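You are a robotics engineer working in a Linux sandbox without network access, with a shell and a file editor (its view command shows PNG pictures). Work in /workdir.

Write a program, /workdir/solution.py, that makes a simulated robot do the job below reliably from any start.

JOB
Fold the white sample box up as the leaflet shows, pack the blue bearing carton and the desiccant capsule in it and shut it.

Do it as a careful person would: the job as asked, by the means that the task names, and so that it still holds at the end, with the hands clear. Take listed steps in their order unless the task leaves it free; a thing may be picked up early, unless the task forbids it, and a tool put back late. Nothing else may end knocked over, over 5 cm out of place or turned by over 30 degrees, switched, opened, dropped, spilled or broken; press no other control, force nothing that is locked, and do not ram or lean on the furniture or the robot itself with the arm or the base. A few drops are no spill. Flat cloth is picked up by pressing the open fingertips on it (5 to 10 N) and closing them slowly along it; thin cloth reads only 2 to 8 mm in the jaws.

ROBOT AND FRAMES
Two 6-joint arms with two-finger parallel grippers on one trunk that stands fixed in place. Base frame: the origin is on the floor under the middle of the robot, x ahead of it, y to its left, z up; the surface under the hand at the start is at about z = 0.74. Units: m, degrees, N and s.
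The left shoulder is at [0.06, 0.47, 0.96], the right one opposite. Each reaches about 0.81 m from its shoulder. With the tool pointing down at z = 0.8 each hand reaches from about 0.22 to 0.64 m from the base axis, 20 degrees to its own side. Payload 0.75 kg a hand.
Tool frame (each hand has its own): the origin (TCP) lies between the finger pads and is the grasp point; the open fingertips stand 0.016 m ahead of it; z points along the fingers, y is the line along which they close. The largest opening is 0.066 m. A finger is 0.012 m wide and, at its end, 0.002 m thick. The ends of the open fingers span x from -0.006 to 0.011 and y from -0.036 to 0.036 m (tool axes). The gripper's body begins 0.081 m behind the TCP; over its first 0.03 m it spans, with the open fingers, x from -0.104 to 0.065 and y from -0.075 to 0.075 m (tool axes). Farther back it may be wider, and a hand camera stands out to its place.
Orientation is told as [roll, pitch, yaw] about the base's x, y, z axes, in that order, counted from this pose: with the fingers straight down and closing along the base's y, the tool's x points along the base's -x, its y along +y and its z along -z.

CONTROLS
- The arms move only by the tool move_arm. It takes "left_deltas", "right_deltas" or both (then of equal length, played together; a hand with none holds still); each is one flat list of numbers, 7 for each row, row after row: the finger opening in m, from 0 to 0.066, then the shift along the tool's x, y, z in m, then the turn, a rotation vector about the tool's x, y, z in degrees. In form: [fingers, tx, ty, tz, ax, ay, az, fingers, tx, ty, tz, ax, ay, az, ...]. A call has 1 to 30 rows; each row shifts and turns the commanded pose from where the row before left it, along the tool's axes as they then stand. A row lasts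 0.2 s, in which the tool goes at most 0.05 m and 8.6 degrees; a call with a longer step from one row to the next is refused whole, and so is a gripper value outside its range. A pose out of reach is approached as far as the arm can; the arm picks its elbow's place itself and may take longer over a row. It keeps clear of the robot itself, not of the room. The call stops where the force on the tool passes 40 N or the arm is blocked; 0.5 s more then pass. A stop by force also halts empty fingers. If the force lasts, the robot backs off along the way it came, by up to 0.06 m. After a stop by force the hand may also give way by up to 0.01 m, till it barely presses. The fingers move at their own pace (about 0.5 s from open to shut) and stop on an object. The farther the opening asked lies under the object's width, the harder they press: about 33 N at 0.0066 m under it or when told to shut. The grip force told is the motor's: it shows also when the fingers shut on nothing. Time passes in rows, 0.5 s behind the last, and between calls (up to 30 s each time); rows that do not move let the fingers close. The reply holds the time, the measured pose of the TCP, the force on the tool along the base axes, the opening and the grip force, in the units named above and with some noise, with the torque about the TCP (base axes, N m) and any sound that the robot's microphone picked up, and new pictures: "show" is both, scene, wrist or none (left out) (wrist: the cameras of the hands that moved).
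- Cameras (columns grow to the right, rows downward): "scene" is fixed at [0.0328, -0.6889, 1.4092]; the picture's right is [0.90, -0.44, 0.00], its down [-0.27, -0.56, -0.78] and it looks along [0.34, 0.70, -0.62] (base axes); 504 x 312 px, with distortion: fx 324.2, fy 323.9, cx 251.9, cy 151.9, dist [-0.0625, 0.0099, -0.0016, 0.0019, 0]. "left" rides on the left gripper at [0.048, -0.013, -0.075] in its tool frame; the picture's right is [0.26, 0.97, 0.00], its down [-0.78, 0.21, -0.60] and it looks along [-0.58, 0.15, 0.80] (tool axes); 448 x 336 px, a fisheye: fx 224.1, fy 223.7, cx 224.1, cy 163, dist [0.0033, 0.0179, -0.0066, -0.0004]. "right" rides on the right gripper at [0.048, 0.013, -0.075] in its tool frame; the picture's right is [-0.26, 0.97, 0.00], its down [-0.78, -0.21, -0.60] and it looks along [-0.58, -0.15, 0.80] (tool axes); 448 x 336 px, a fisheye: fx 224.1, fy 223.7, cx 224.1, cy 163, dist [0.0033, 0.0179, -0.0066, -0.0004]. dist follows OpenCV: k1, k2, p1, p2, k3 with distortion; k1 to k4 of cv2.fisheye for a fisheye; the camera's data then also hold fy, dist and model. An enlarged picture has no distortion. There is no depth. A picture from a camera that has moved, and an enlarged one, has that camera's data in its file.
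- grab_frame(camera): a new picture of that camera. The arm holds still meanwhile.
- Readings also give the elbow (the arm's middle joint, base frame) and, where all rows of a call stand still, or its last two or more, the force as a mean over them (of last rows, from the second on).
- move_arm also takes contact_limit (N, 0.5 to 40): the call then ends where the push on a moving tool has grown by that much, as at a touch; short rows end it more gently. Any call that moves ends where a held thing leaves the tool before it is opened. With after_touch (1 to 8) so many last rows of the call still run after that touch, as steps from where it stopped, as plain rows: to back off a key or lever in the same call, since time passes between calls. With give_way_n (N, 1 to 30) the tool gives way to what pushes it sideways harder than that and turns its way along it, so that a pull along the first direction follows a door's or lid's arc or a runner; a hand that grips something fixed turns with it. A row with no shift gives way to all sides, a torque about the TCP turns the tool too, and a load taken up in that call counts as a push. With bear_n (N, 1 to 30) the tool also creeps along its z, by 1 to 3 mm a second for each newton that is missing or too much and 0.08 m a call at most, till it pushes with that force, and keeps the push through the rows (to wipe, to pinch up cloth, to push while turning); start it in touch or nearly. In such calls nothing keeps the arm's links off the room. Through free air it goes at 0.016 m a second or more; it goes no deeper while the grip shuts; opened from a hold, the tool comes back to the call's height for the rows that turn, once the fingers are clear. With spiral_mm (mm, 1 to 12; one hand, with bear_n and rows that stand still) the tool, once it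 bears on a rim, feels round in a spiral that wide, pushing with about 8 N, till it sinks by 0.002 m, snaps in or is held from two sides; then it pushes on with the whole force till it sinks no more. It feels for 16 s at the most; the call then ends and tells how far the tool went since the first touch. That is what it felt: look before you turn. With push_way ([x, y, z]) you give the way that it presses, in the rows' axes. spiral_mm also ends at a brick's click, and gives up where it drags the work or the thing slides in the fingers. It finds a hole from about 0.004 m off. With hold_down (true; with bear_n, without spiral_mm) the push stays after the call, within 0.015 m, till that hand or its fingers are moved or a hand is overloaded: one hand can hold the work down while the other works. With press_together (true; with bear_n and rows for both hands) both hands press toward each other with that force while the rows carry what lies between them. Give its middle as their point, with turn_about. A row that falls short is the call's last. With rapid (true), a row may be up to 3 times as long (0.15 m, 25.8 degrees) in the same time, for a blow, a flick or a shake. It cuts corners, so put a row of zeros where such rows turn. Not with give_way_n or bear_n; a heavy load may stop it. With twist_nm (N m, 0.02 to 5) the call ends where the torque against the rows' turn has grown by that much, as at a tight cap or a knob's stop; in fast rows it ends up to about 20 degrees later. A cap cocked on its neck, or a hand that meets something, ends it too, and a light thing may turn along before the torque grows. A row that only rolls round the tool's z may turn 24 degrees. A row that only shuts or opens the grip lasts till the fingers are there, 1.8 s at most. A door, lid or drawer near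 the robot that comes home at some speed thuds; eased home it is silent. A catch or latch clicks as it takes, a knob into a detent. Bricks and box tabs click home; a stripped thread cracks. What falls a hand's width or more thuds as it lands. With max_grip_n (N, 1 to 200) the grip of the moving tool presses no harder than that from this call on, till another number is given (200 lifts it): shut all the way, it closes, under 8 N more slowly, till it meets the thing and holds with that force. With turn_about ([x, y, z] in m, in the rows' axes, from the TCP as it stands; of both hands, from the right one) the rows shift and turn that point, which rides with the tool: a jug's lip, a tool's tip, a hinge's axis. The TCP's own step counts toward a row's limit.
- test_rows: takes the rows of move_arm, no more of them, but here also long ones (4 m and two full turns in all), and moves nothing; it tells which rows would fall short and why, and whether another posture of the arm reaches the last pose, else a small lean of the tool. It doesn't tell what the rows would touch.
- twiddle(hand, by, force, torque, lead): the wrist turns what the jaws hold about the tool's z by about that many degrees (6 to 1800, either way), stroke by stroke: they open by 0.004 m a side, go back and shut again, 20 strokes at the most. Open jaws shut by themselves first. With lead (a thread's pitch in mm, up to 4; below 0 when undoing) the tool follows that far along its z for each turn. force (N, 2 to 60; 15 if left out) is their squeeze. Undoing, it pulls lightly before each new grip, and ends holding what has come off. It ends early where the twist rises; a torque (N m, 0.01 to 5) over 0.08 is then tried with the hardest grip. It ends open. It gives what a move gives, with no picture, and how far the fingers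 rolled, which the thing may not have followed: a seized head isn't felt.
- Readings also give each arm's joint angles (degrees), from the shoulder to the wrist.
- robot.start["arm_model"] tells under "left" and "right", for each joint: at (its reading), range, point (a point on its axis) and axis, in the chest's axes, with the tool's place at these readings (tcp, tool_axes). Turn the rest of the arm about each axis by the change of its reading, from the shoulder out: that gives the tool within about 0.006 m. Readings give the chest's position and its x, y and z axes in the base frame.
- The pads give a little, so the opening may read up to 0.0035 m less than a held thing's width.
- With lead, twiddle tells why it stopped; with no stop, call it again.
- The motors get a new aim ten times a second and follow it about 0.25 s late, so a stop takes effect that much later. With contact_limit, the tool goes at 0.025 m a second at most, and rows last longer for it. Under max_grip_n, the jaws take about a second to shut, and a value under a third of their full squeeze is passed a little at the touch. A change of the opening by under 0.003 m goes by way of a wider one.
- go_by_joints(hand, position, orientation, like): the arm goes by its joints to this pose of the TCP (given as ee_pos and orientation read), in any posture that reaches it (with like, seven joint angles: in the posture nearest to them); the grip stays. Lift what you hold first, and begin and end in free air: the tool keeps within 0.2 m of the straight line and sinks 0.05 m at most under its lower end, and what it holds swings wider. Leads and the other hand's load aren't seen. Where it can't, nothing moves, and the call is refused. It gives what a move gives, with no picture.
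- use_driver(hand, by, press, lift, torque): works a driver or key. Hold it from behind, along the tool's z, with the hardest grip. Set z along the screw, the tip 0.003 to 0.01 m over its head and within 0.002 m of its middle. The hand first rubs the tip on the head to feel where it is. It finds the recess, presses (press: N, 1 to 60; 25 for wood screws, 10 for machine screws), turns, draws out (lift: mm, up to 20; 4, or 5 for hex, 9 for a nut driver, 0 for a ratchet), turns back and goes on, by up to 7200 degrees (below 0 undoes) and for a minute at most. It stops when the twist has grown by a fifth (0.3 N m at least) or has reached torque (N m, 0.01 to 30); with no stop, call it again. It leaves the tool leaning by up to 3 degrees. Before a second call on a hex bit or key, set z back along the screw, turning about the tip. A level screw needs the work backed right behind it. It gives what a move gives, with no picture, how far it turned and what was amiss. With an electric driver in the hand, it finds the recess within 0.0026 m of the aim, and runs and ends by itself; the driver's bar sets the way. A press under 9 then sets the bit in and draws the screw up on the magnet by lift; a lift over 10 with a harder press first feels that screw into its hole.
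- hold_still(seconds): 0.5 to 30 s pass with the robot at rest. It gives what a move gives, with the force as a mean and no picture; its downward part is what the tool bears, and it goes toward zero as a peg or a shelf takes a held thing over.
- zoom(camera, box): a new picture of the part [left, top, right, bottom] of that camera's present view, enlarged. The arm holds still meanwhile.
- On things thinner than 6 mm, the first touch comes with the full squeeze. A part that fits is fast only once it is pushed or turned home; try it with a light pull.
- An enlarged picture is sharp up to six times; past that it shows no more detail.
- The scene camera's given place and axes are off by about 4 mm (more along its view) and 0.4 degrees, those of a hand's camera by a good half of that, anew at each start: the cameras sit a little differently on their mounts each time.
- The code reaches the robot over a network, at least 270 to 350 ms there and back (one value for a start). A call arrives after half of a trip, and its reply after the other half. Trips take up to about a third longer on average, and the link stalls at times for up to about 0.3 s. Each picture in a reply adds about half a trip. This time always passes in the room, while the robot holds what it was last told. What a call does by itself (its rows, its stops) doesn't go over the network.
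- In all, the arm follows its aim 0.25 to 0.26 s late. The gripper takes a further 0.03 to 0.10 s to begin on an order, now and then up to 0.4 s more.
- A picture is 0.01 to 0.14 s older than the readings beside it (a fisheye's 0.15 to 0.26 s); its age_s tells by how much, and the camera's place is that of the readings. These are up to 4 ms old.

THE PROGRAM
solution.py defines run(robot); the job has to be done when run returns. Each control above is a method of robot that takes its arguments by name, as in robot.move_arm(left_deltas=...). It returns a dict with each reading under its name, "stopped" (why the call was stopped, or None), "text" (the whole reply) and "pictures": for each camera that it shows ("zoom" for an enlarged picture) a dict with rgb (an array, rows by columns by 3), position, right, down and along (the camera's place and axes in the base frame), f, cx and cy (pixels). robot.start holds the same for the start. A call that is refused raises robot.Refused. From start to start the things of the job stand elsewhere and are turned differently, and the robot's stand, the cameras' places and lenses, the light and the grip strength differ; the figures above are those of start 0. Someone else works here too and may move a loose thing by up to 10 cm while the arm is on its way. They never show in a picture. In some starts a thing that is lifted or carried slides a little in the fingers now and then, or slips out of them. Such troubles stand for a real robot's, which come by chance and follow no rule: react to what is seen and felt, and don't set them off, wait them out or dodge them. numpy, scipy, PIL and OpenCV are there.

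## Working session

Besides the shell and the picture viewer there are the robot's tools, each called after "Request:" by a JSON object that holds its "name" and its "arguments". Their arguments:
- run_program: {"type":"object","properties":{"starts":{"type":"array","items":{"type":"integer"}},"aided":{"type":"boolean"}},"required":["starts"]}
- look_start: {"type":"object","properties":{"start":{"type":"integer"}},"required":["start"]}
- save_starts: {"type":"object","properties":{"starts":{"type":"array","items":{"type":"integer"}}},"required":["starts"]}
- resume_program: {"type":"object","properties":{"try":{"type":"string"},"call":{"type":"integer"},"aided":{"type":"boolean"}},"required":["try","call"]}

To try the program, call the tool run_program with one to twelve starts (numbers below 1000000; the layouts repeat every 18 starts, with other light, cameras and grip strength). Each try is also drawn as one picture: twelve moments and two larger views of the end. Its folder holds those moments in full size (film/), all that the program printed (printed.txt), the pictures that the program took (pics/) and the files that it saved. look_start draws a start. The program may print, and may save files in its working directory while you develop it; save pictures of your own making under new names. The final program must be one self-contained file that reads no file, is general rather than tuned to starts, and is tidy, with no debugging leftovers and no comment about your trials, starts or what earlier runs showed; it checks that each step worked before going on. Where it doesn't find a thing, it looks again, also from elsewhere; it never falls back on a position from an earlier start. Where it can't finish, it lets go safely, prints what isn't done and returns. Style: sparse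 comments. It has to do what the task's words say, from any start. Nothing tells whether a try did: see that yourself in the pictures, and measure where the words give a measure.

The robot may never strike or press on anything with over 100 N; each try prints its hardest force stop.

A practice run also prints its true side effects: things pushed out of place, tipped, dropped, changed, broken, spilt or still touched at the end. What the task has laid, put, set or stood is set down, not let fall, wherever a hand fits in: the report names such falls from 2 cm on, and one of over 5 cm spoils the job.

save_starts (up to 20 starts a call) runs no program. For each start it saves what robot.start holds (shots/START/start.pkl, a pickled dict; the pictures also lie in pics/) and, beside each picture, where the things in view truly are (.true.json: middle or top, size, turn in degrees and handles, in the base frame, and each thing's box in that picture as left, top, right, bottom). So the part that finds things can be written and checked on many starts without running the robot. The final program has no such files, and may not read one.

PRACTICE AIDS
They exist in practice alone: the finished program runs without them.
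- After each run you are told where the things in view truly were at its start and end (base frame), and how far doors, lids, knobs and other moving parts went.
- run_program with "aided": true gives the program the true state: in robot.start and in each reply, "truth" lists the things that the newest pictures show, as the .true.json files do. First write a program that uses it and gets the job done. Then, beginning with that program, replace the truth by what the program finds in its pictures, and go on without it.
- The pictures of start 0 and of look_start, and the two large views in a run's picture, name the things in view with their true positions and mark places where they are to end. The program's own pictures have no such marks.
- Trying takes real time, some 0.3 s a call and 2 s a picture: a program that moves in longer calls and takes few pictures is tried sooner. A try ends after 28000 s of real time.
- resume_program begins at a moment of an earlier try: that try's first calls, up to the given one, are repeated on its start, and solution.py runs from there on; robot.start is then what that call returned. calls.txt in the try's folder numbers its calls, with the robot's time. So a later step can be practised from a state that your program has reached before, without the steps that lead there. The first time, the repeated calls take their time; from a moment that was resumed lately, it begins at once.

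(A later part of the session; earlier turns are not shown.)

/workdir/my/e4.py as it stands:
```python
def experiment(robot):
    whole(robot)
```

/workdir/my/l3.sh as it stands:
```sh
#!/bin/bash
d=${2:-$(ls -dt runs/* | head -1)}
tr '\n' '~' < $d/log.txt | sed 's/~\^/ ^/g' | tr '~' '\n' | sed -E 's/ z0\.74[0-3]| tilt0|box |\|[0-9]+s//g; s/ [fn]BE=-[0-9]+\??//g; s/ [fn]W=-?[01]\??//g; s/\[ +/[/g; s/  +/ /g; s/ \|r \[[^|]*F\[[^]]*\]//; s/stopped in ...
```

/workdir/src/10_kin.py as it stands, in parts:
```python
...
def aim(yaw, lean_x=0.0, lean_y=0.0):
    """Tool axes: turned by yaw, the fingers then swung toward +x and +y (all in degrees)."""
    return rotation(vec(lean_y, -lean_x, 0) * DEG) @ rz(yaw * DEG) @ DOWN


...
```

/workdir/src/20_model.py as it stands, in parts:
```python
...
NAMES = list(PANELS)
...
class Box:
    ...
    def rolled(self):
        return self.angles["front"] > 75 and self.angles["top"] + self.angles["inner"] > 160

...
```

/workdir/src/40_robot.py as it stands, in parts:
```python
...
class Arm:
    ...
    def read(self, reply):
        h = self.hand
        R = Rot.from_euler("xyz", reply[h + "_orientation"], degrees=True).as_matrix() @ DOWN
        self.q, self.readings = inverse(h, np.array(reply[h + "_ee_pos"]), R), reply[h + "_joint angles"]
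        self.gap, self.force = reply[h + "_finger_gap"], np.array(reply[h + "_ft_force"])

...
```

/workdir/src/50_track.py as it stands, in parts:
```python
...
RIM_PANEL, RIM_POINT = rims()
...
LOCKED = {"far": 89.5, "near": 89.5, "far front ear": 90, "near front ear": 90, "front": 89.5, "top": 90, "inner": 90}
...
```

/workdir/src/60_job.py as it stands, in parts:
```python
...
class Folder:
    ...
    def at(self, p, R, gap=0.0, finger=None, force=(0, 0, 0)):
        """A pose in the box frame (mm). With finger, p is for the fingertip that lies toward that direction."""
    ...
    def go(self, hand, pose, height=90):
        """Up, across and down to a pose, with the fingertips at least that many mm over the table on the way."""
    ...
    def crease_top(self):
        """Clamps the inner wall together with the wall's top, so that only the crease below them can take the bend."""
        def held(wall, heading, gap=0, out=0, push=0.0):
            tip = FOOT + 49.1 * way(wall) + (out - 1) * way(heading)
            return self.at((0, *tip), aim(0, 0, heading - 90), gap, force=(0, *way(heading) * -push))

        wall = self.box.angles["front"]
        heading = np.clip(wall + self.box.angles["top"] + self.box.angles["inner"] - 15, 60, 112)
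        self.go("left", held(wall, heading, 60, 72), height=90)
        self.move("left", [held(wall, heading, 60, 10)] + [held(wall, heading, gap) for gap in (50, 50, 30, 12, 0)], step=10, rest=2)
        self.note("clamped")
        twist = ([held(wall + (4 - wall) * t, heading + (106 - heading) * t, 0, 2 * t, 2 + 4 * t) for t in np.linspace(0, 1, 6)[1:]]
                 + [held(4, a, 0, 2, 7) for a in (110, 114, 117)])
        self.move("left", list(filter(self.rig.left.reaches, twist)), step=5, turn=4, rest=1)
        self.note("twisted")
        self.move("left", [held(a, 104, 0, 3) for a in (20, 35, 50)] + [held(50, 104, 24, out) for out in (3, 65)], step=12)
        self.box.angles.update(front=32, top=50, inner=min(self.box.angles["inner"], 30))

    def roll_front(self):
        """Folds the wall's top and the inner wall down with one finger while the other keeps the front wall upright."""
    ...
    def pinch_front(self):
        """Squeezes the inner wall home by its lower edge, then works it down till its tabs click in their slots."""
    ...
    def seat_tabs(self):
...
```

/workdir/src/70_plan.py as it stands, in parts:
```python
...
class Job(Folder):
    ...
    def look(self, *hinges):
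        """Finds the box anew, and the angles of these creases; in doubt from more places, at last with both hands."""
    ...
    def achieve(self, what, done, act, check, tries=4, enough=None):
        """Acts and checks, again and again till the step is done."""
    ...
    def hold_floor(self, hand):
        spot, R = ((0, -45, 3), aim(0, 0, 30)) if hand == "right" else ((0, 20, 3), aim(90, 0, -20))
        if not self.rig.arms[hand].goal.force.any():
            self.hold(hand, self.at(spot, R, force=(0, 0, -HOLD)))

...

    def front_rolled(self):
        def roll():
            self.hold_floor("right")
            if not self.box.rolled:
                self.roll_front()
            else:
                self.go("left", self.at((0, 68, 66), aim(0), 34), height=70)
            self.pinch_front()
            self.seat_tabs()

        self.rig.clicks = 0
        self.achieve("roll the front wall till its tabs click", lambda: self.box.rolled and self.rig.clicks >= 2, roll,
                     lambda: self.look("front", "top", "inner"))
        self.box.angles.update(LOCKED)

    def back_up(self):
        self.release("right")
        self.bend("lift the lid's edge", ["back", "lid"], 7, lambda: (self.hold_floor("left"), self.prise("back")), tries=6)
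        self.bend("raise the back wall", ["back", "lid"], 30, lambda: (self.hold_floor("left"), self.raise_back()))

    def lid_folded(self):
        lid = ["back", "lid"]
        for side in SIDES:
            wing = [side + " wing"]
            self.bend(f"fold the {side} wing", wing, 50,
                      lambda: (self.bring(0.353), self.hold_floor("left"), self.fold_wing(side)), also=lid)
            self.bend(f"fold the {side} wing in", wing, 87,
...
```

```bash
cd /workdir; bash my/l3.sh 200 | sed -E 's/ (far|near)=8[0-9]//g' | cut -c1-190 | head -24; grep -E '^\^err' runs/092_start4/log.txt; cat src/50_track.py
```

```text
crease_top>go [276] 0.354 -0.074 -0.5 F=44 T=8 I=5 fFE=82 nFE=89 |l*[-1 152 97] e[-1 0 -0] g60 F[-0 -1 5] 
crease_top [277] 0.354 -0.074 -0.5 F=49 T=10 I=4 fFE=82 nFE=89 |l*[2 115 37] e[2 -1 2] g2 F[-5 6 7] ^clamped
crease_top [278] 0.354 -0.074 -0.5 T=102 I=12 fFE=88 nFE=89 |l*[1 132 3] e[1 2 -3] g2 F[-9 13 10] ^twisted
crease_top [279] 0.354 -0.074 -0.5 F=27 T=53 I=5 fFE=82 nFE=89 |l*[-0 96 101] e[-0 -2 -0] g24 F[-10 17 -1] 
look>go [280] 0.354 -0.074 -0.5 F=27 T=53 I=5 fFE=82 nFE=89 |l*[-87 116 159] e[-0 1 -1] g66 F[10 -11 -3] ^err -0 0 0 q0.48
CHECKPOINT creased call 282
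roll_front>go [283] 0.354 -0.073 -0.5 F=27 T=53 I=5 fFE=82 nFE=89 |l*[0 153 73] e[0 1 0] g66 F[1 1 4] 
roll>roll_front [284] 0.354 -0.073 -0.5 F=85 T=51 I=5 fFE=91 nFE=89 |l*[1 69 62] e[1 3 -2] g66 F[-7 10 5] ^upright
roll>roll_front [285] 0.354 -0.074 -0.5 F=83 T=92 I=15 far=90 fFE=90 near=90 nFE=90 |l*[2 80 39] e[2 6 -4] g29 F[-6 9 14] ^top
roll>roll_front [286] 0.354 -0.074 -0.6 F=90 T=97 I=54 far=90 fFE=91 near=90 nFE=91 |l*[-2 69 11] e[-2 1 -3] g32 F[-8 12 5] ^down
roll>pinch_front [287] 0.354 -0.073 0.0 F=89 T=96 I=57 far=90 fFE=90 near=90 nFE=90 |l*[-2 70 9] e[-2 -8 3] g30 F[-5 10 0] STOP row 3 the held
roll>pinch_front [290] 0.353 -0.075 -0.6 F=89 T=96 I=58 far=90 fFE=90 near=90 nFE=90 |l*[-5 68 2] e[-5 -1 -3] g30 F[-2 3 7] |r*[1 -47 2] e[6 -3 -1] g0 F[3 3 14] 
roll>pinch_front [291] 0.353 -0.076 -1.1 F=90 T=70 I=110 fFE=90 nFE=90 |l*[-4 77 2] e[-4 -1 -4] g8 F[9 -15 -8] ^pinched
roll>pinch_front [292] 0.353 -0.077 -1.1 F=90 T=73 I=108 fFE=90 nFE=90 |l*[-3 77 14] e[-3 -2 -3] g9 F[5 -8 3] ^worked down 0
roll>pinch_front [293] 0.353 -0.077 -1.1 F=90 T=80 I=100 fFE=90 nFE=90 |l*[-6 77 11] e[-6 -1 -6] g9 F[11 -17 2] ^worked down 2
roll>pinch_front [294] 0.353 -0.077 -1.1 F=90 T=80 I=99 fFE=90 nFE=90 |l*[-4 78 60] e[-4 -0 -6] g25 F[2 -1 -7] 
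seat_tabs>go [295] 0.353 -0.077 -1.1 F=90 T=80 I=99 fFE=90 nFE=90 |l*[-2 75 62] e[-2 -2 0] g0 F[2 -0 4] 
roll>seat_tabs [296] 0.353 -0.077 -1.1 F=90 T=90 I=89 fFE=90 nFE=90 |l*[-2 76 51] e[-2 -0 -1] g0 F[-7 12 26] ^seated
roll>seat_tabs [297] 0.353 -0.077 -1.1 F=89 T=90 I=89 fFE=90 nFE=90 |l*[-2 76 63] e[-2 -0 -7] g0 F[3 -2 -8] 
look>go [298] 0.353 -0.077 -1.1 F=89 T=90 I=89 fFE=90 nFE=90 |l*[-89 116 157] e[-2 0 -3] g66 F[10 -12 -2] ^err -0 0 -0 nFE:9 q0.44 UNSURE F:1/1
look>go [301] 0.352 -0.077 -1.1 F=89 T=90 I=89 fFE=90 nFE=90 |l*[-18 86 190] e[-1 0 -0] g66 F[-12 11 -1] ^err 1 0 -0 I:-33 fFE:5 nFE:5 q0.46 UNSURE F:0/1
look>release [304] 0.352 -0.077 -1.1 F=89 T=90 I=89 fFE=90 nFE=90 |l [-17 86 189] e[-1 0 -1] g66 F[-6 6 -1] |r*[-4 -44 20] e[1 -1 -3] g0 F[6 6 -8] 
look>go [305] 0.352 -0.077 -1.1 F=89 T=90 I=89 fFE=90 nFE=90 |l*[-86 156 180] e[1 1 -0] g66 F[9 -11 -1] 
look>go [306] 0.352 -0.077 -1.1 F=89 T=90 I=89? fFE=90 nFE=90 |l [-85 157 180] e[2 1 0] g66 F[8 -9 -1] |r*[-87 -153 181] e[0 1 1] g65 F[8 6 -3] ^err 0 0 -0 T:-38 q0.44 UNSURE F:1/1 ^after ro
^err -0 0 0  q0.48
^err -0 0 -0 nFE:9 q0.44 UNSURE F:1/1
^err 1 0 -0 I:-33 fFE:5 nFE:5 q0.46 UNSURE F:0/1
^err 0 0 -0 T:-38 q0.44 UNSURE F:1/1
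^err 0 0 -0 nFE:9 q0.47 UNSURE F:4/1
^err 0 0 -0 fFE:5 nFE:5 q0.47 UNSURE F:3/1
^err 1 -0 -0 T:-39 q0.43 UNSURE F:4/1
^err 0 0 -0 nFE:9 q0.46 UNSURE F:1/1
^err 0 0 -0 I:-29 nFE:5 q0.46 UNSURE F:3/1
^err 0 -0 -0 T:-39 q0.44 UNSURE F:6/1
^err 1 -0 -0  q0.45 UNSURE F:4/2
^err 0 0 -0 I:-34 nFE:5 q0.49 UNSURE F:2/1
^err 0 -0 -0 T:-39 q0.44 UNSURE F:3/1


# ---------------------------------------------------------------- following the box

MAP_ORIGIN = vec(140, 335)
PLATE = block(-0.1, PLATE_EDGE, -0.7, 0.7, 0.8, PLATE_TOP)
WAYS = 16
WORK_SPAN = (0.205, 0.485)


def panel_map():
    """The index of the panel at each square mm of the flat blank, -1 beside it."""
    labels = np.full((540, 280), -1, np.int32)
    for k, name in enumerate(NAMES):
        cv2.fillPoly(labels, [np.rint((PANELS[name][3] / MM + MAP_ORIGIN) * 8).astype(np.int32)], k, shift=3)
    return labels


def hangs_on(name, hinge):
    return name is not None and (name == hinge or hangs_on(PANELS[name][0], hinge))


def rims():
    rows = [(k, *(a + (b - a) * s), 0) for k, (*_, outline) in enumerate(PANELS.values())
            for a, b in zip(outline, np.roll(outline, -1, 0)) for s in np.linspace(0, 1, int(np.linalg.norm(b - a) / 0.025) + 2)[:-1]]
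    return np.array(rows)[:, 0].astype(int), np.array(rows)[:, 1:]


PANEL_MAP = panel_map()
RIM_PANEL, RIM_POINT = rims()
RIM_BREAKS = np.flatnonzero(np.diff(RIM_PANEL)) + 1
MOVES_WITH = {hinge: np.array([hangs_on(name, hinge) for name in NAMES]) for hinge in HINGES}


def panel_hits(eye, targets, R, t):
    """For each panel and each ray from the eye to a target: how far behind the target it is hit (inf: not at all)."""
    start = np.einsum("kj,kji->ki", eye - t, R)
    rays = (targets - eye) @ R
    share = -start[:, 2:] / (rays[..., 2] + 1e-12)
    x, y = [np.clip((start[:, i:i + 1] + share * rays[..., i]) / MM + MAP_ORIGIN[i] + 0.5, 0, PANEL_MAP.shape[1 - i] - 1)
            .astype(int) for i in (0, 1)]
    hit = (PANEL_MAP[y, x] == np.arange(len(R))[:, None]) & (share > 0)
    return np.where(hit, (share - 1) * np.linalg.norm(targets - eye, axis=1), np.inf)


def stacked(box):
    frames = box.frames()
    return [np.array([frames[name][i] for name in NAMES]) for i in (0, 1)]


def carried(R, t, panel, points):
    return np.einsum("nij,nj->ni", R[panel], points) + t[panel]


def unhidden(view):
    """The pixels that neither an arm nor the robot's plate covers."""
    grid = np.stack(np.meshgrid(*map(np.arange, view.size)), -1)
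    coarse = grid[1::3, 1::3]
    rays = view.rays(coarse)
    covered = np.zeros(len(rays), bool)
    for part in view.arms + [PLATE]:
        faces = np.unique(ConvexHull(part - view.p).equations.round(6), axis=0)
        slope = faces[:, :3] @ rays.T
        distance = -faces[:, 3:] / np.where(slope == 0, 1e-9, slope)
        enter, leave = np.where(slope < 0, distance, 0).max(0), np.where(slope < 0, np.inf, distance).min(0)
        covered |= (0.01 < enter) & (enter < leave)
    covered = cv2.dilate(covered.reshape(coarse.shape[:2]).astype(np.uint8), np.ones((3, 3)))
    return view.shows(grid) & (cv2.resize(covered, grid.shape[1::-1]) == 0)


def brownness(rgb, blur):
    red, _, blue = cv2.GaussianBlur(np.log(rgb.astype(np.float32) + 15), (0, 0), blur).transpose(2, 0, 1)
    return red - blue


def open_table(view):
    """The pixels that look down on the middle of the table, where nothing but the box is white."""
    ground = view.on_plane(np.stack(np.meshgrid(*map(np.arange, view.size)), -1), TABLE).reshape(*view.clear.shape, 3)
    return view.clear & (ground[..., 0] > WORK_SPAN[0]) & (ground[..., 0] < WORK_SPAN[1]) & (np.abs(ground[..., 1]) < 0.45)


def table_tone(view):
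    tones = brownness(view.rgb, 1)[open_table(view)]
    tones = tones[(tones > 0.2) & (tones < 0.7)]
    return np.percentile(tones, 65) if len(tones) > 500 else 0.42


Outline = namedtuple("Outline", "panel points pixels normals faint weight")


class Edges:
    """What a view shows of white card on the tan table: its area, its brown cuts and borders, and faint steps in shade."""

    def __init__(self, view):
        self.view, self.clear, self.maps = view, view.clear, {}
        brown = brownness(view.rgb, 0.8)
        dark = -cv2.GaussianBlur(np.log(view.rgb[..., 2].astype(np.float32) + 15), (0, 0), 0.8)
        self.slopes = [cv2.Sobel(image, -1, *order, scale=1 / 8) for image in (dark, brown) for order in ((1, 0), (0, 1))]
        levels = np.array([self.levels(self.slopes, cos(a), sin(a)) for a in np.arange(WAYS) * 360 / WAYS], np.float32)
        self.fine = (levels ** 2 / (1 + levels ** 2)).reshape(-1, *brown.shape)
        red = view.rgb[..., 0]
        card = np.where(red > np.percentile(red, 99.5) - 5, np.interp(brown, [0.03, 0.08, 0.18, 0.25], [1, 0, 0, -1]),
                        np.clip((table_tone(view) - 0.12 - brown) / 0.07, -1, 1))
        pixel_mm = np.linalg.norm(view.p - (0.35, -0.07, TABLE)) / view.focal[0] / MM
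        self.card = (np.where(open_table(view), card, np.minimum(card, 0)) * self.clear * pixel_mm ** 2 / 50).astype(np.float32)

    @staticmethod
    def levels(slopes, x, y):
        dark, brown = slopes[0] * x + slopes[1] * y, slopes[2] * x + slopes[3] * y
        aside = 0.6 * np.abs(slopes[0] * y - slopes[1] * x), 0.6 * np.abs(slopes[2] * y - slopes[3] * x)
        plain = np.maximum((brown - aside[1]) / 0.03, (dark - aside[0]) / 0.15 * np.clip(1 + brown / 0.02, 0, 1))
        faint = np.maximum((np.abs(brown) - aside[1]) / 0.04, (np.abs(dark) - aside[0]) / 0.04)
        return np.maximum(plain, 0), np.maximum(faint, 0)

    def evidence(self, outline, slack, pixels=None):
        """The evidence within slack pixels of each point, less what is to be had by chance thereabouts."""
        if slack not in self.maps:
            disc = cv2.getStructuringElement(cv2.MORPH_ELLIPSE, (2 * slack + 1,) * 2)
            wide = [cv2.GaussianBlur(cv2.dilate(m, disc), (0, 0), 0.3 + slack / 2) for m in self.fine]
            self.maps[slack] = np.array([(m - 0.15 - 0.6 * cv2.blur(m, (8 * slack + 15,) * 2)) * self.clear for m in wide])
        way = np.rint(np.arctan2(*outline.normals.T[::-1]) / (2 * np.pi) * WAYS).astype(int) % WAYS
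        u = np.clip(np.rint(outline.pixels if pixels is None else pixels), 0, self.view.size - 1).astype(int)
        return self.maps[slack][2 * way + outline.faint, u[..., 1], u[..., 0]]

    def area(self, R, t):
        """The card less the table that the box's silhouette covers, in units that match the edges' evidence."""
        pixels = np.rint(self.view.project(carried(R, t, RIM_PANEL, RIM_POINT)).clip(-2000, 2000) * 8).astype(np.int32)
        mask = np.zeros(self.card.shape, np.uint8)
        for rim in np.split(pixels, RIM_BREAKS):
            cv2.fillPoly(mask, [rim], 1, shift=3)
        return cv2.mean(self.card, mask)[0] * cv2.countNonZero(mask)

    def outline(self, R, t, every=1):
        """The box's edges in sight; their normals point away from the white."""
        view, k, across = self.view, EDGE_PANEL[::every], EDGE_ACROSS[::every]
        point, normal, out = carried(R, t, k, EDGE_POINT[::every]), R[k, :, 2], carried(R, 0 * t, k, EDGE_OUT[::every])
        distance = np.linalg.norm(point - view.p, axis=1)[:, None]
        ray, along = (point - view.p) / distance, np.cross(normal, out)
        face = np.where((ray * normal).sum(1) < 0, 1, -1)[:, None]
        aside = np.cross(ray, along) * face
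        length = np.linalg.norm(aside, axis=1)
        aside /= length[:, None] + 1e-9
        margin = aside * (HALF + 2 * distance / view.focal[0])
        hits = panel_hits(view.p, np.r_[point - margin, point + margin], R, t).reshape(len(R), 2, -1)
        i, cut = np.arange(len(k)), across < 0
        hits[k, :, i] = np.inf
        turned = (R[across, :, 2] * normal).sum(1) < 0.7
        ridge = ~cut & turned & (face[:, 0] < 0) & ((R[across, :, 2] * ray).sum(1) > 0)
        rim = ~cut & turned & ((R[across, :, 2] * ray).sum(1) * face[:, 0] > 0)
        hits[across[~cut], :, i[~cut]] = np.inf
        seen = (hits.min((0, 1)) > -2 * MM) & (cut | ((ridge | rim) & (face[:, 0] < 0) & (rim | (k < across))))
        on_card, open_cut = np.isfinite(hits[:, 1].min(0)), cut & ((ray * out).sum(1) < -0.25)
        flutes = seen & on_card & open_cut
        faint = (on_card & ~open_cut) | ridge
        half = np.where(cut[:, None], face * normal, np.where(rim[:, None], aside, (out - normal) * 0.7)) * HALF
        points, which = np.r_[(point + half)[seen], (point - half)[flutes]], np.r_[i[seen], i[flutes]]
        pixels, normals = image_normals(view, points, along[which], np.r_[aside[seen], -aside[flutes]])
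        return Outline(k[which], points, pixels, normals, faint[which], (every * length * np.where(faint, 0.4, 1))[which])

    def nearest(self, outline, reach):
        """For each point of an outline: how far along its normal the edge lies, and how sure that is."""
        steps = np.arange(-reach - 0.5, reach + 0.6, 0.5)
        line = outline.pixels[:, None] + steps[:, None] * outline.normals[:, None]
        plain, faint = self.levels([self.view.sample(line, s) for s in self.slopes], *outline.normals.T[..., None])
        level = np.where(outline.faint[:, None], faint, plain)
        a, b, c = level[:, :-2], level[:, 1:-1], level[:, 2:]
        sure = (b >= a) & (b > c) & self.view.sample(line[:, 1:-1], self.clear)
        sure = sure * b ** 2 / (1 + b ** 2) / (1 + (steps[1:-1] / reach) ** 2)
        best = np.arange(len(line)), sure.argmax(1)
        return (steps[1:-1] + 0.25 * (a - c) / np.minimum(a - 2 * b + c, -1e-6))[best], sure[best]


def spread(reach, step):
    return np.arange(-round(reach / step), round(reach / step) + 1) * float(step)


def angle_trials():
    """The angles to try for each crease, and for those that are bent together."""
    trials = {(side, side + " front ear", side + " back ear"): [(a, b, b) for a in range(0, 120, 5) for b in range(0, -a // 2 - 1, -8)]
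              for side in ("far", "near")}
    trials |= {(side,): [(a,) for a in range(0, 120, 4)] for side in ("far", "near")}
    trials["front", "top", "inner"] = [(a, b, b) for a in range(0, 100, 7) for b in range(0, 100, 6)]
    trials["back", "lid"] = [(a, b - a) for a in range(0, 100, 8) for b in range(0, 196, 4) if -8 < b - a < 110]
    return trials | {(h,): [(a,) for a in range(-50, 161, 5)] for h in HINGES if h.split()[-1] in ("ear", "wing", "flap")}


TRIALS = angle_trials()
LOCKED = {"far": 89.5, "near": 89.5, "far front ear": 90, "near front ear": 90, "front": 89.5, "top": 90, "inner": 90}


class Sight:
    """Fits the box to pictures taken while it stood still."""

    def __init__(self, views):
        self.views, self.edges = views, [Edges(copy.copy(view)) for view in views]
        self.heeded = np.ones(len(NAMES))

    def outlines(self, box, every=1):
        R, t = stacked(box)
        found = [(edges, edges.outline(R, t, every)) for edges in self.edges]
        return [(edges, line._replace(weight=line.weight * self.heeded[line.panel])) for edges, line in found]

    def support(self, box, panels=NAMES):
        """The evidence for these panels' edges, and the number of their points in sight."""
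        total = np.zeros(2)
        for edges, line in self.outlines(box):
            evidence, weight = edges.evidence(line, 1), line.weight * np.isin(NAMES, panels)[line.panel]
            total += evidence @ weight, (evidence != 0) @ weight
        return total

    def fits(self, box):
        evidence, count = self.support(box)
        return evidence > max(0.2 * count, 60)

    def score(self, box, slack=1, every=1):
        R, t = stacked(box)
        return sum(edges.evidence(line, slack) @ line.weight + edges.area(R, t) * self.heeded.all()
                   for edges, line in self.outlines(box, every))

    def shifts(self, box, reach, step, turn, turn_step, slack, every):
        """Scores the box shifted (mm) and turned (degrees) on the table; gives those places, the best first."""
        grid = np.stack(np.meshgrid(spread(reach, step), spread(reach, step), 0), -1).reshape(-1, 3) * MM
        yaws = box.yaw + spread(turn, turn_step) * DEG
        scores = [sum(edges.evidence(line, slack, edges.view.project(line.points + grid[:, None])) @ line.weight
                      for edges, line in self.outlines(Box(box.x, box.y, yaw, box.angles), every)) for yaw in yaws]
        return np.concatenate([grid + (box.x, box.y, yaw) for yaw in yaws])[np.argsort(-np.concatenate(scores))]

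    def search(self, box, reach, turn):
        """The likely places for the box within that many mm and degrees, the best first."""
        places = []
        for place in self.shifts(box, reach, 10, turn, 4, 5, 7)[:400]:
            if len(places) < 5 and all(np.linalg.norm((place - other) * (1, 1, 0.1)) > 0.02 for other in places):
                places.append(place)
        found = [box] + [Box(*place, box.angles) for place in places]
        for search in ((15, 3, 6, 1.5, 2, 4), (3, 1, 1, 0.5, 1, 4)):
            found = [Box(*self.shifts(b, *search)[0], box.angles) for b in found]
        scores = np.array([self.score(b) - min(np.hypot(b.x - box.x, b.y - box.y) / 0.002, 15) for b in found])
        likely = []
        for k in np.argsort(-scores):
            if scores[k] >= scores.max() - 40 and all(np.hypot(found[k].x - b.x, found[k].y - b.y) > 0.005 for b in likely):
                likely.append(found[k])
        return likely[:3]

    def refine(self, box, prior, doubt):
        """Pulls the box, and a little the cameras, onto the edges; gives it and each angle's standard error."""
        n = 3 + len(HINGES)
        sigma = np.r_[0.03, 0.03, 0.3, [doubt[h] * DEG for h in HINGES], np.tile([1.5 * MM] * 3 + [0.3 * DEG] * 3, len(self.edges))]
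        for reach in (4, 3, 2, 2):
            (R, t), rows = stacked(box), []
            for v, (edges, line) in enumerate(self.outlines(box)):
                view, P = edges.view, line.points
                offset, sure = edges.nearest(line, reach)
                G = np.stack([((view.project(P + e * 1e-5) - line.pixels) * line.normals).sum(1) for e in np.eye(3)], 1) / 1e-5
                J = np.zeros((len(P), len(sigma)))
                J[:, :2], J[:, 2] = G[:, :2], np.cross(P - t[0], G)[:, 2]
                for j, hinge in enumerate(HINGES, 1):
                    pivot, axis = R[j] @ PANELS[hinge][1] + t[j], R[j] @ PANELS[hinge][2]
                    J[:, 2 + j] = np.cross(P - pivot, G) @ axis * MOVES_WITH[hinge][line.panel]
                J[:, n + 6 * v:n + 6 * v + 6] = -np.c_[G, np.cross(P - view.p, G)]
                rows.append((J, offset, sure * line.weight))
            J, offset, weight = map(np.concatenate, zip(*rows))
            drift = np.r_[0, 0, 0, [(box.angles[h] - prior.angles[h]) * DEG for h in HINGES],
                          np.ravel([(e.view.p - v.p, rotvec(e.view.R @ v.R.T)) for e, v in zip(self.edges, self.views)])]
            x = np.zeros(len(sigma))
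            for _ in range(4):
                w = 0.25 * weight / (1 + ((offset - J @ x) / (reach / 3)) ** 2)
                info = (J.T * w) @ J + np.diag(sigma ** -2)
                x = np.linalg.solve(info, (J.T * w) @ offset - drift / sigma ** 2)
            box = Box(*(x[:3] + (box.x, box.y, box.yaw)), {h: box.angles[h] + a / DEG for h, a in zip(HINGES, x[3:])})
            for edges, change in zip(self.edges, x[n:].reshape(-1, 6)):
                edges.view.p, edges.view.R = edges.view.p + change[:3], rotation(change[3:]) @ edges.view.R
        return box, dict(zip(HINGES, np.sqrt(np.diag(np.linalg.inv(info)))[3:] / DEG))

    def scan(self, box, chain, prior, doubt):
        """Tries all angles of some creases; gives the best box and its lead over any fit that differs from it."""
        telling = np.isin(NAMES, chain[:1] if chain[0] in ("far", "near") else chain)[RIM_PANEL]

        def rim(b):
            return carried(*stacked(b), RIM_PANEL, RIM_POINT)

        def apart(a, b):
            return np.linalg.norm(rim(a) - rim(b), axis=1)[telling].max() > 9 * MM

        def worth(b, slack=1, every=1):
            return self.score(b, slack, every) - sum(min(abs(b.angles[h] - prior.angles[h]) / doubt[h], 3) * 2 for h in chain)

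        trials = [box.copy(dict(zip(chain, angles))) for angles in TRIALS[chain]]
        rivals = []
        for trial in sorted((b for b in trials if rim(b)[:, 2].min() > TABLE - 8 * MM), key=lambda b: -worth(b, 3, 3)):
            if len(rivals) < 2 + len(chain) and all(apart(trial, other) for other in rivals):
                rivals.append(trial)
        fits = []
        for rival in rivals + [box]:
            fit = self.refine(rival, prior.copy({h: rival.angles[h] for h in chain}), doubt)[0]
            fits.append((worth(fit), fit))
        top, best = max(fits, key=lambda fit: fit[0])
        return best, min([top - value for value, fit in fits if apart(fit, best)] + [np.inf])

    def settle(self, box, prior, hinges, doubt):
        """Finds the angles of the worked creases and of any other that does not fit; also tells if the first is sure."""
        leads = {}
        for chain in TRIALS:
            evidence, count = self.support(box, chain)
            amiss = count > 8 and evidence < 0.12 * count and doubt[chain[0]] > 1 and "ear" not in "".join(chain[1:])
            if amiss or (set(chain) <= set(hinges) and chain[0] not in leads):
                box, lead = self.scan(box, chain, prior, doubt)
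                leads = dict.fromkeys(chain, lead) | leads
                prior = prior.copy({h: box.angles[h] for h in chain})
        box, errors = self.refine(box, prior, doubt)
        box.debug = dict(leads=leads, errors=errors, support=self.support(box))
        return self.score(box), box, self.fits(box), all(leads[h] > 7 and errors[h] < 4 for h in hinges[:1])


def track(prior, views, hinges, reach=110, turn=28):
    """The box as the views show it after these creases were worked (None if they don't), and whether that is sure."""
    sight = Sight(views)
    locked = LOCKED if prior.rolled and "front" not in hinges else {}
    prior = prior.copy(locked)
    doubt = {h: 25 if h in hinges else 0.5 if h in locked else 6 for h in HINGES}
    sight.heeded = 1 - 0.9 * np.any([MOVES_WITH[h] for h in hinges] + [np.zeros(len(NAMES))], 0)
    places = [sight.refine(place, prior, dict.fromkeys(HINGES, 2))[0] for place in sight.search(prior, reach, turn)]
    places += [prior] * all(np.hypot(place.x - prior.x, place.y - prior.y) > 0.004 for place in places)
    sight.heeded = np.ones(len(NAMES))
    _, box, fits, sure = max((sight.settle(place, prior, hinges, doubt) for place in places), key=lambda found: found[0])
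    DEBUG.update(box.debug, n=len(places))
    return (box, sure) if fits else (None, False)


def find_blank(view):
    """Searches the whole table for the flat blank."""
    sight = Sight([view])
    box = sight.search(Box(0.4, -0.05), 280, 180)[0]
    box = sight.refine(box, box, dict.fromkeys(HINGES, 0.1))[0]
    if DEBUG is not None: DEBUG.update(support=sight.support(box))
    return Box(box.x, box.y, wrap(box.yaw)) if sight.fits(box) else None
DEBUG = {}
```

```bash
cd /workdir
python3 - <<'E'
s=open('src/20_model.py').read()
s=s.replace('''return self.angles["front"] > 75 and self.angles["top"] + self.angles["inner"] > 160''','''"""The front wall springs half open unless the inner wall holds it."""
        return self.angles["front"] > 78''')
open('src/20_model.py','w').write(s)
s=open('src/50_track.py').read()
s=s.replace('''        telling = np.isin(NAMES, chain[:1] if chain[0] in ("far", "near") else chain)[RIM_PANEL]
''','''        first_tells = chain[0] in ("far", "near") or (chain[0] == "front" and prior.rolled)
        telling = np.isin(NAMES, chain[:1] if first_tells else chain)[RIM_PANEL]
''')
open('src/50_track.py','w').write(s)
s=open('src/70_plan.py').read()
a=s.index('    def front_rolled'); b=s.index('    def back_up')
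s=s[:a]+'''    def front_rolled(self):
        def bent():
            return self.box.angles["top"] + self.box.angles["inner"]

        def roll():
            self.hold_floor("right")
            if not self.box.rolled:
                self.roll_front()
            else:
                self.go("left", self.at((0, 68, 66), aim(0), 34), height=70)
            self.pinch_front()
            self.seat_tabs()

        def check():
            self.look("front", "top", "inner")
            if self.box.rolled:
                self.box.angles.update(LOCKED)
            else:
                self.rig.clicks = 0

        least = max(42, bent() + 12)
        self.achieve("crease the top of the front wall", lambda: bent() > least,
                     lambda: (self.hold_floor("right"), self.crease_top()), check, 3, lambda: bent() > 35)
        self.achieve("roll the front wall till its tabs click", lambda: self.box.rolled and self.rig.clicks >= 2, roll, check)

'''+s[b:]
open('src/70_plan.py','w').write(s)
s=open('src/60_job.py').read()
s=s.replace("self.box.angles.update(front=32, top=50,","self.box.angles.update(front=28, top=50,")
open('src/60_job.py','w').write(s)
E
python3 build.py my/e4.py; cat my/t5.py | head -40; OMP_NUM_THREADS=1 python3 my/t5.py 092 2>&1 | cut -c1-200 | head -14
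```

```text
exec(open('/workdir/my/data.py').read())
FULLN={'front':'front wall','top':'wall top','inner':'inner wall','back':'back wall','lid':'lid','flap':'lid flap','far':'left side','near':'right side','far front ear':'left front ear','near front ear':'right front ear','far back ear':'left back ear','near back ear':'right back ear','far wing':'left lid wing','near wing':'right lid wing'}
import os
rng=np.random.default_rng(0); W=int(os.environ.get('W',0))
for d in looks(*sys.argv[1:]):
    views=[v for v in d['views'] if not d['held'].get(v.hand) or len(d['views'])!=3]
    t0=time.time(); t=d['truth']; p=d['prior']; hs=list(d['hinges'])
    if len(hs)==1 and hs[0] in SIDES and t.angles[hs[0]+' front ear']<1: hs+=[hs[0]+' front ear',hs[0]+' back ear']
    if W: p=p.copy({h:(0 if t.angles[h]>40 else 80) for h in hs[:1]}); p.x+=rng.uniform(-1,1)*W*MM; p.y+=rng.uniform(-1,1)*W*MM
    b,sure=track(p,views,hs); leads=DEBUG['leads']; sd=DEBUG['errors']; ev,cnt=DEBUG['support']
    if b is None: print(name(d),'NONE',ev,cnt); continue
    if os.environ.get('Q') and sure and max(abs(b.x-t.x),abs(b.y-t.y))<2.5*MM and abs(b.yaw-t.yaw)<DEG and all(abs(b.angles[n]-t.angles[n])<(3.5 if n in SIDES else 25 if n in('top','inner') else 6.5) for n in HINGES): continue
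    print(name(d),'' if sure else 'UNSURE',f"{(b.x-t.x)/MM:.1f} {(b.y-t.y)/MM:.1f} {(b.yaw-t.yaw)/DEG:.1f} q{ev/cnt:.2f}/{cnt:.0f}",' '.join(f"{SHORT[n]}:{b.angles[n]-t.angles[n]:.0f}({sd[n]:.0f})"+('' if 'white sample box '+FULLN[n] in d['fresh'] else '?') for n in HINGES if abs(b.angles[n]-t.angles[n])>3.5 or n in d['hinges']),'| leads',' '.join(f'{SHORT[c]}:{v:.0f}' for c,v in leads.items() if v<25),f't{time.time()-t0:.1f}')
092.4:00  -0.1 0.3 0.1 q0.48/504 F:2(3) T:-20(16) I:19(16) | leads F:19 T:19 I:19 t1.6
092.4:01  -0.1 0.6 -0.1 q0.45/486 F:-1(1) T:0(14) I:1(25) fFE:5(6) nFE:9(3) | leads nFE:1 fFE:1 t3.5
092.4:02  0.7 0.5 -0.1 q0.46/939 F:-1(1) T:1(12) I:2(25) fFE:5(6) nFE:5(6) | leads nFE:4 fFE:9 t6.8
092.4:03  0.5 0.2 -0.0 q0.42/768 F:-1(1) T:1(10) I:8(20) fFE:-8(3) | leads nFE:7 fFE:2 t4.9
092.4:04  0.4 0.2 -0.2 q0.46/467 F:-1(1) T:3(14) I:1(25) nFE:9(4) | leads nFE:1 t3.0
092.4:05  0.4 0.4 -0.2 q0.44/944 F:-1(1) T:3(12) I:1(24) fFE:12(5) | leads nFE:21 fFE:11 t3.8
092.4:06  0.8 -0.0 -0.1 q0.43/783 F:-1(1) T:-39(10) I:-10(12) | leads  t2.2
092.4:07  0.1 -0.3 -0.3 q0.43/468 F:-1(2) T:4(15) I:2(25) | leads nFE:1 t1.9
092.4:08  0.1 0.2 -0.3 q0.47/924 F:-1(1) T:3(12) I:-5(25) fFE:5(6) nFE:5(6) | leads nFE:17 fFE:10 t4.3
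092.4:09  0.2 -0.0 -0.3 q0.44/772 F:-1(1) T:-39(10) I:-22(11) | leads F:22 T:22 I:22 t2.5
092.4:10  0.5 -0.3 -0.3 q0.44/432 F:-1(2) T:3(15) I:3(25) | leads nFE:7 t1.9
092.4:11  0.5 0.0 -0.3 q0.48/850 F:-1(1) T:-0(13) I:-1(25) nFE:8(3) | leads nFE:17 t3.8
092.4:12  0.3 -0.3 -0.3 q0.46/737 F:-1(1) T:-36(10) I:5(13) | leads F:18 T:18 I:18 t2.4
```

Request:
{"name": "run_program", "arguments": {"starts": [3,6], "aided": true}}

```text
start 3: the program ran to its end; ended at 1011 s after 405 calls; force stops 0; side effects: none; picture: runs/093_start3/film.png
truly, at the start (base frame, m): white sample box middle [0.365, -0.04, 0.741], turned -171.0 degrees; blue bearing carton middle [0.42, 0.308, 0.75], turned -102.0 degrees; white sample box inside top [0.365, -0.042, 0.743], turned -171.0 degrees; desiccant capsule middle [0.245, 0.352, 0.75], turned 86.0 degrees; white sample box right side middle [0.265, -0.056, 0.741], turned to -0.0 degrees (shut 90.0, open 0.0); white sample box front wall middle [0.347, 0.065, 0.741], turned to -0.0 degrees (shut 90.0, open 0.0); white sample box left side middle [0.464, -0.023, 0.741], turned to -0.0 degrees (shut 90.0, open 0.0); white sample box wall top middle [0.343, 0.092, 0.741], turned to -0.0 degrees (shut 90.0, open 0.0); white sample box back wall middle [0.382, -0.145, 0.741], turned to -0.0 degrees (shut 90.0, open 0.0); white sample box right front ear middle [0.247, 0.05, 0.741], turned to -0.0 degrees (shut 90.0, open 0.0); white sample box right back ear middle [0.282, -0.161, 0.741], turned to 0.0 degrees (shut 90.0, open 0.0); white sample box inner wall middle [0.338, 0.12, 0.741], turned to 0.0 degrees (shut 90.0, open 0.0); white sample box left front ear middle [0.447, 0.083, 0.741], turned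 to -0.0 degrees (shut 90.0, open 0.0); white sample box left back ear middle [0.482, -0.128, 0.741], turned to 0.0 degrees (shut 90.0, open 0.0); white sample box lid middle [0.399, -0.244, 0.741], turned to 0.0 degrees (shut 90.0, open 0.0); white sample box right lid wing middle [0.309, -0.262, 0.741], turned to 0.0 degrees (shut 90.0, open 0.0)
truly, at the end (base frame, m): white sample box wall top middle [0.35, -0.001, 0.791], turned to 89.6 degrees (shut 90.0, open 0.0); white sample box front wall middle [0.35, 0.002, 0.766], turned to 89.4 degrees (shut 90.0, open 0.0); white sample box inner wall middle [0.35, -0.005, 0.766], turned to 89.6 degrees (shut 90.0, open 0.0); white sample box lid flap middle [0.351, -0.01, 0.764], turned to 85.0 degrees (shut 90.0, open 0.0); white sample box right side middle [0.277, -0.083, 0.766], turned to 89.6 degrees (shut 90.0, open 0.0); white sample box right lid wing middle [0.282, -0.088, 0.768], turned to 91.7 degrees (shut 90.0, open 0.0); white sample box lid middle [0.354, -0.087, 0.787], turned to 94.7 degrees (shut 90.0, open 0.0); white sample box left side middle [0.43, -0.077, 0.766], turned to 89.6 degrees (shut 90.0, open 0.0); white sample box back wall middle [0.357, -0.162, 0.766], turned to 87.6 degrees (shut 90.0, open 0.0); leaflet middle [0.7, 0.029, 0.873], turned -80.0 degrees
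truly, parts that move: white sample box right side turns from 90 (shut) to 0 (open) degrees: -0 at the start, -0.1 to 160.8 on the way, 89.6 at the end; white sample box front wall turns from 90 (shut) to 0 (open) degrees: -0 at the start, -0.1 to 90.6 on the way, 89.4 at the end; white sample box left side turns from 90 (shut) to 0 (open) degrees: -0 at the start, -0 to 151.2 on the way, 89.6 at the end; white sample box wall top turns from 90 (shut) to 0 (open) degrees: -0 at the start, -0.6 to 98.3 on the way, 89.6 at the end; white sample box back wall turns from 90 (shut) to 0 (open) degrees: -0 at the start, -0.1 to 90.5 on the way, 87.6 at the end; white sample box right front ear turns from 90 (shut) to 0 (open) degrees: -0 at the start, -76.9 to 172 on the way, 89.6 at the end; white sample box right back ear turns from 90 (shut) to 0 (open) degrees: 0 at the start, -76.9 to 169.4 on the way, 89.4 at the end; white sample box inner wall turns from 90 (shut) to 0 (open) degrees: 0 at the start, 0 to 109.6 on the way, 89.6 at the end
   ## heard click, click
trying to pack the carton: the carton is not square in the fingers
DONE

start 6: the program ran to its end; ended at 1061 s after 410 calls; force stops 0; side effects: none; picture: runs/093_start6/film.png
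truly, at the start (base frame, m): white sample box middle [0.322, -0.153, 0.741], turned 156.0 degrees; blue bearing carton middle [0.342, 0.157, 0.75], turned -97.0 degrees; white sample box inside top [0.321, -0.154, 0.743], turned 156.0 degrees; desiccant capsule middle [0.44, 0.158, 0.75], turned -120.0 degrees; white sample box inner wall middle [0.386, -0.005, 0.741], turned to 0.0 degrees (shut 90.0, open 0.0); white sample box right front ear middle [0.272, -0.014, 0.741], turned to -0.0 degrees (shut 90.0, open 0.0); white sample box wall top middle [0.375, -0.03, 0.741], turned to -0.0 degrees (shut 90.0, open 0.0); white sample box front wall middle [0.364, -0.055, 0.741], turned to -0.0 degrees (shut 90.0, open 0.0); white sample box right side middle [0.229, -0.113, 0.741], turned to -0.0 degrees (shut 90.0, open 0.0); white sample box left side middle [0.414, -0.193, 0.741], turned to -0.0 degrees (shut 90.0, open 0.0); white sample box left front ear middle [0.457, -0.095, 0.741], turned to -0.0 degrees (shut 90.0, open 0.0); white sample box back wall middle [0.279, -0.25, 0.741], turned to -0.0 degrees (shut 90.0, open 0.0); white sample box right back ear middle [0.187, -0.21, 0.741], turned to 0.0 degrees (shut 90.0, open 0.0); white sample box left back ear middle [0.372, -0.29, 0.741], turned to 0.0 degrees (shut 90.0, open 0.0); leaflet middle [0.622, -0.083, 0.873], turned -83.0 degrees; white sample box lid middle [0.239, -0.343, 0.741], turned to 0.0 degrees (shut 90.0, open 0.0)
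truly, at the end (base frame, m): white sample box wall top middle [0.351, 0.008, 0.791], turned to 89.7 degrees (shut 90.0, open 0.0); white sample box front wall middle [0.351, 0.012, 0.766], turned to 89.4 degrees (shut 90.0, open 0.0); white sample box inner wall middle [0.351, 0.004, 0.766], turned to 89.5 degrees (shut 90.0, open 0.0); white sample box lid flap middle [0.351, 0.0, 0.765], turned to 85.0 degrees (shut 90.0, open 0.0); white sample box right side middle [0.277, -0.073, 0.766], turned to 89.6 degrees (shut 90.0, open 0.0); white sample box right lid wing middle [0.282, -0.078, 0.768], turned to 88.1 degrees (shut 90.0, open 0.0); white sample box lid middle [0.354, -0.077, 0.787], turned to 94.7 degrees (shut 90.0, open 0.0); white sample box left side middle [0.431, -0.067, 0.766], turned to 89.6 degrees (shut 90.0, open 0.0); white sample box back wall middle [0.357, -0.153, 0.766], turned to 87.6 degrees (shut 90.0, open 0.0); leaflet middle [0.622, -0.083, 0.873], turned -83.0 degrees
truly, parts that move: white sample box inner wall turns from 90 (shut) to 0 (open) degrees: 0 at the start, -0.6 to 109.1 on the way, 89.5 at the end; white sample box right front ear turns from 90 (shut) to 0 (open) degrees: -0 at the start, -76.1 to 171.5 on the way, 89.6 at the end; white sample box wall top turns from 90 (shut) to 0 (open) degrees: -0 at the start, -0.5 to 106.7 on the way, 89.7 at the end; white sample box front wall turns from 90 (shut) to 0 (open) degrees: -0 at the start, -0.2 to 90.7 on the way, 89.4 at the end; white sample box right side turns from 90 (shut) to 0 (open) degrees: -0 at the start, -0 to 160.6 on the way, 89.6 at the end; white sample box left side turns from 90 (shut) to 0 (open) degrees: -0 at the start, -0 to 148.4 on the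 way, 89.6 at the end; white sample box left front ear turns from 90 (shut) to 0 (open) degrees: -0 at the start, -32.2 to 156.9 on the way, 89.6 at the end; white sample box back wall turns from 90 (shut) to 0 (open) degrees: -0 at the start, -0 to 90.5 on the way, 87.6 at the end
   ## heard click, click
DONE
```

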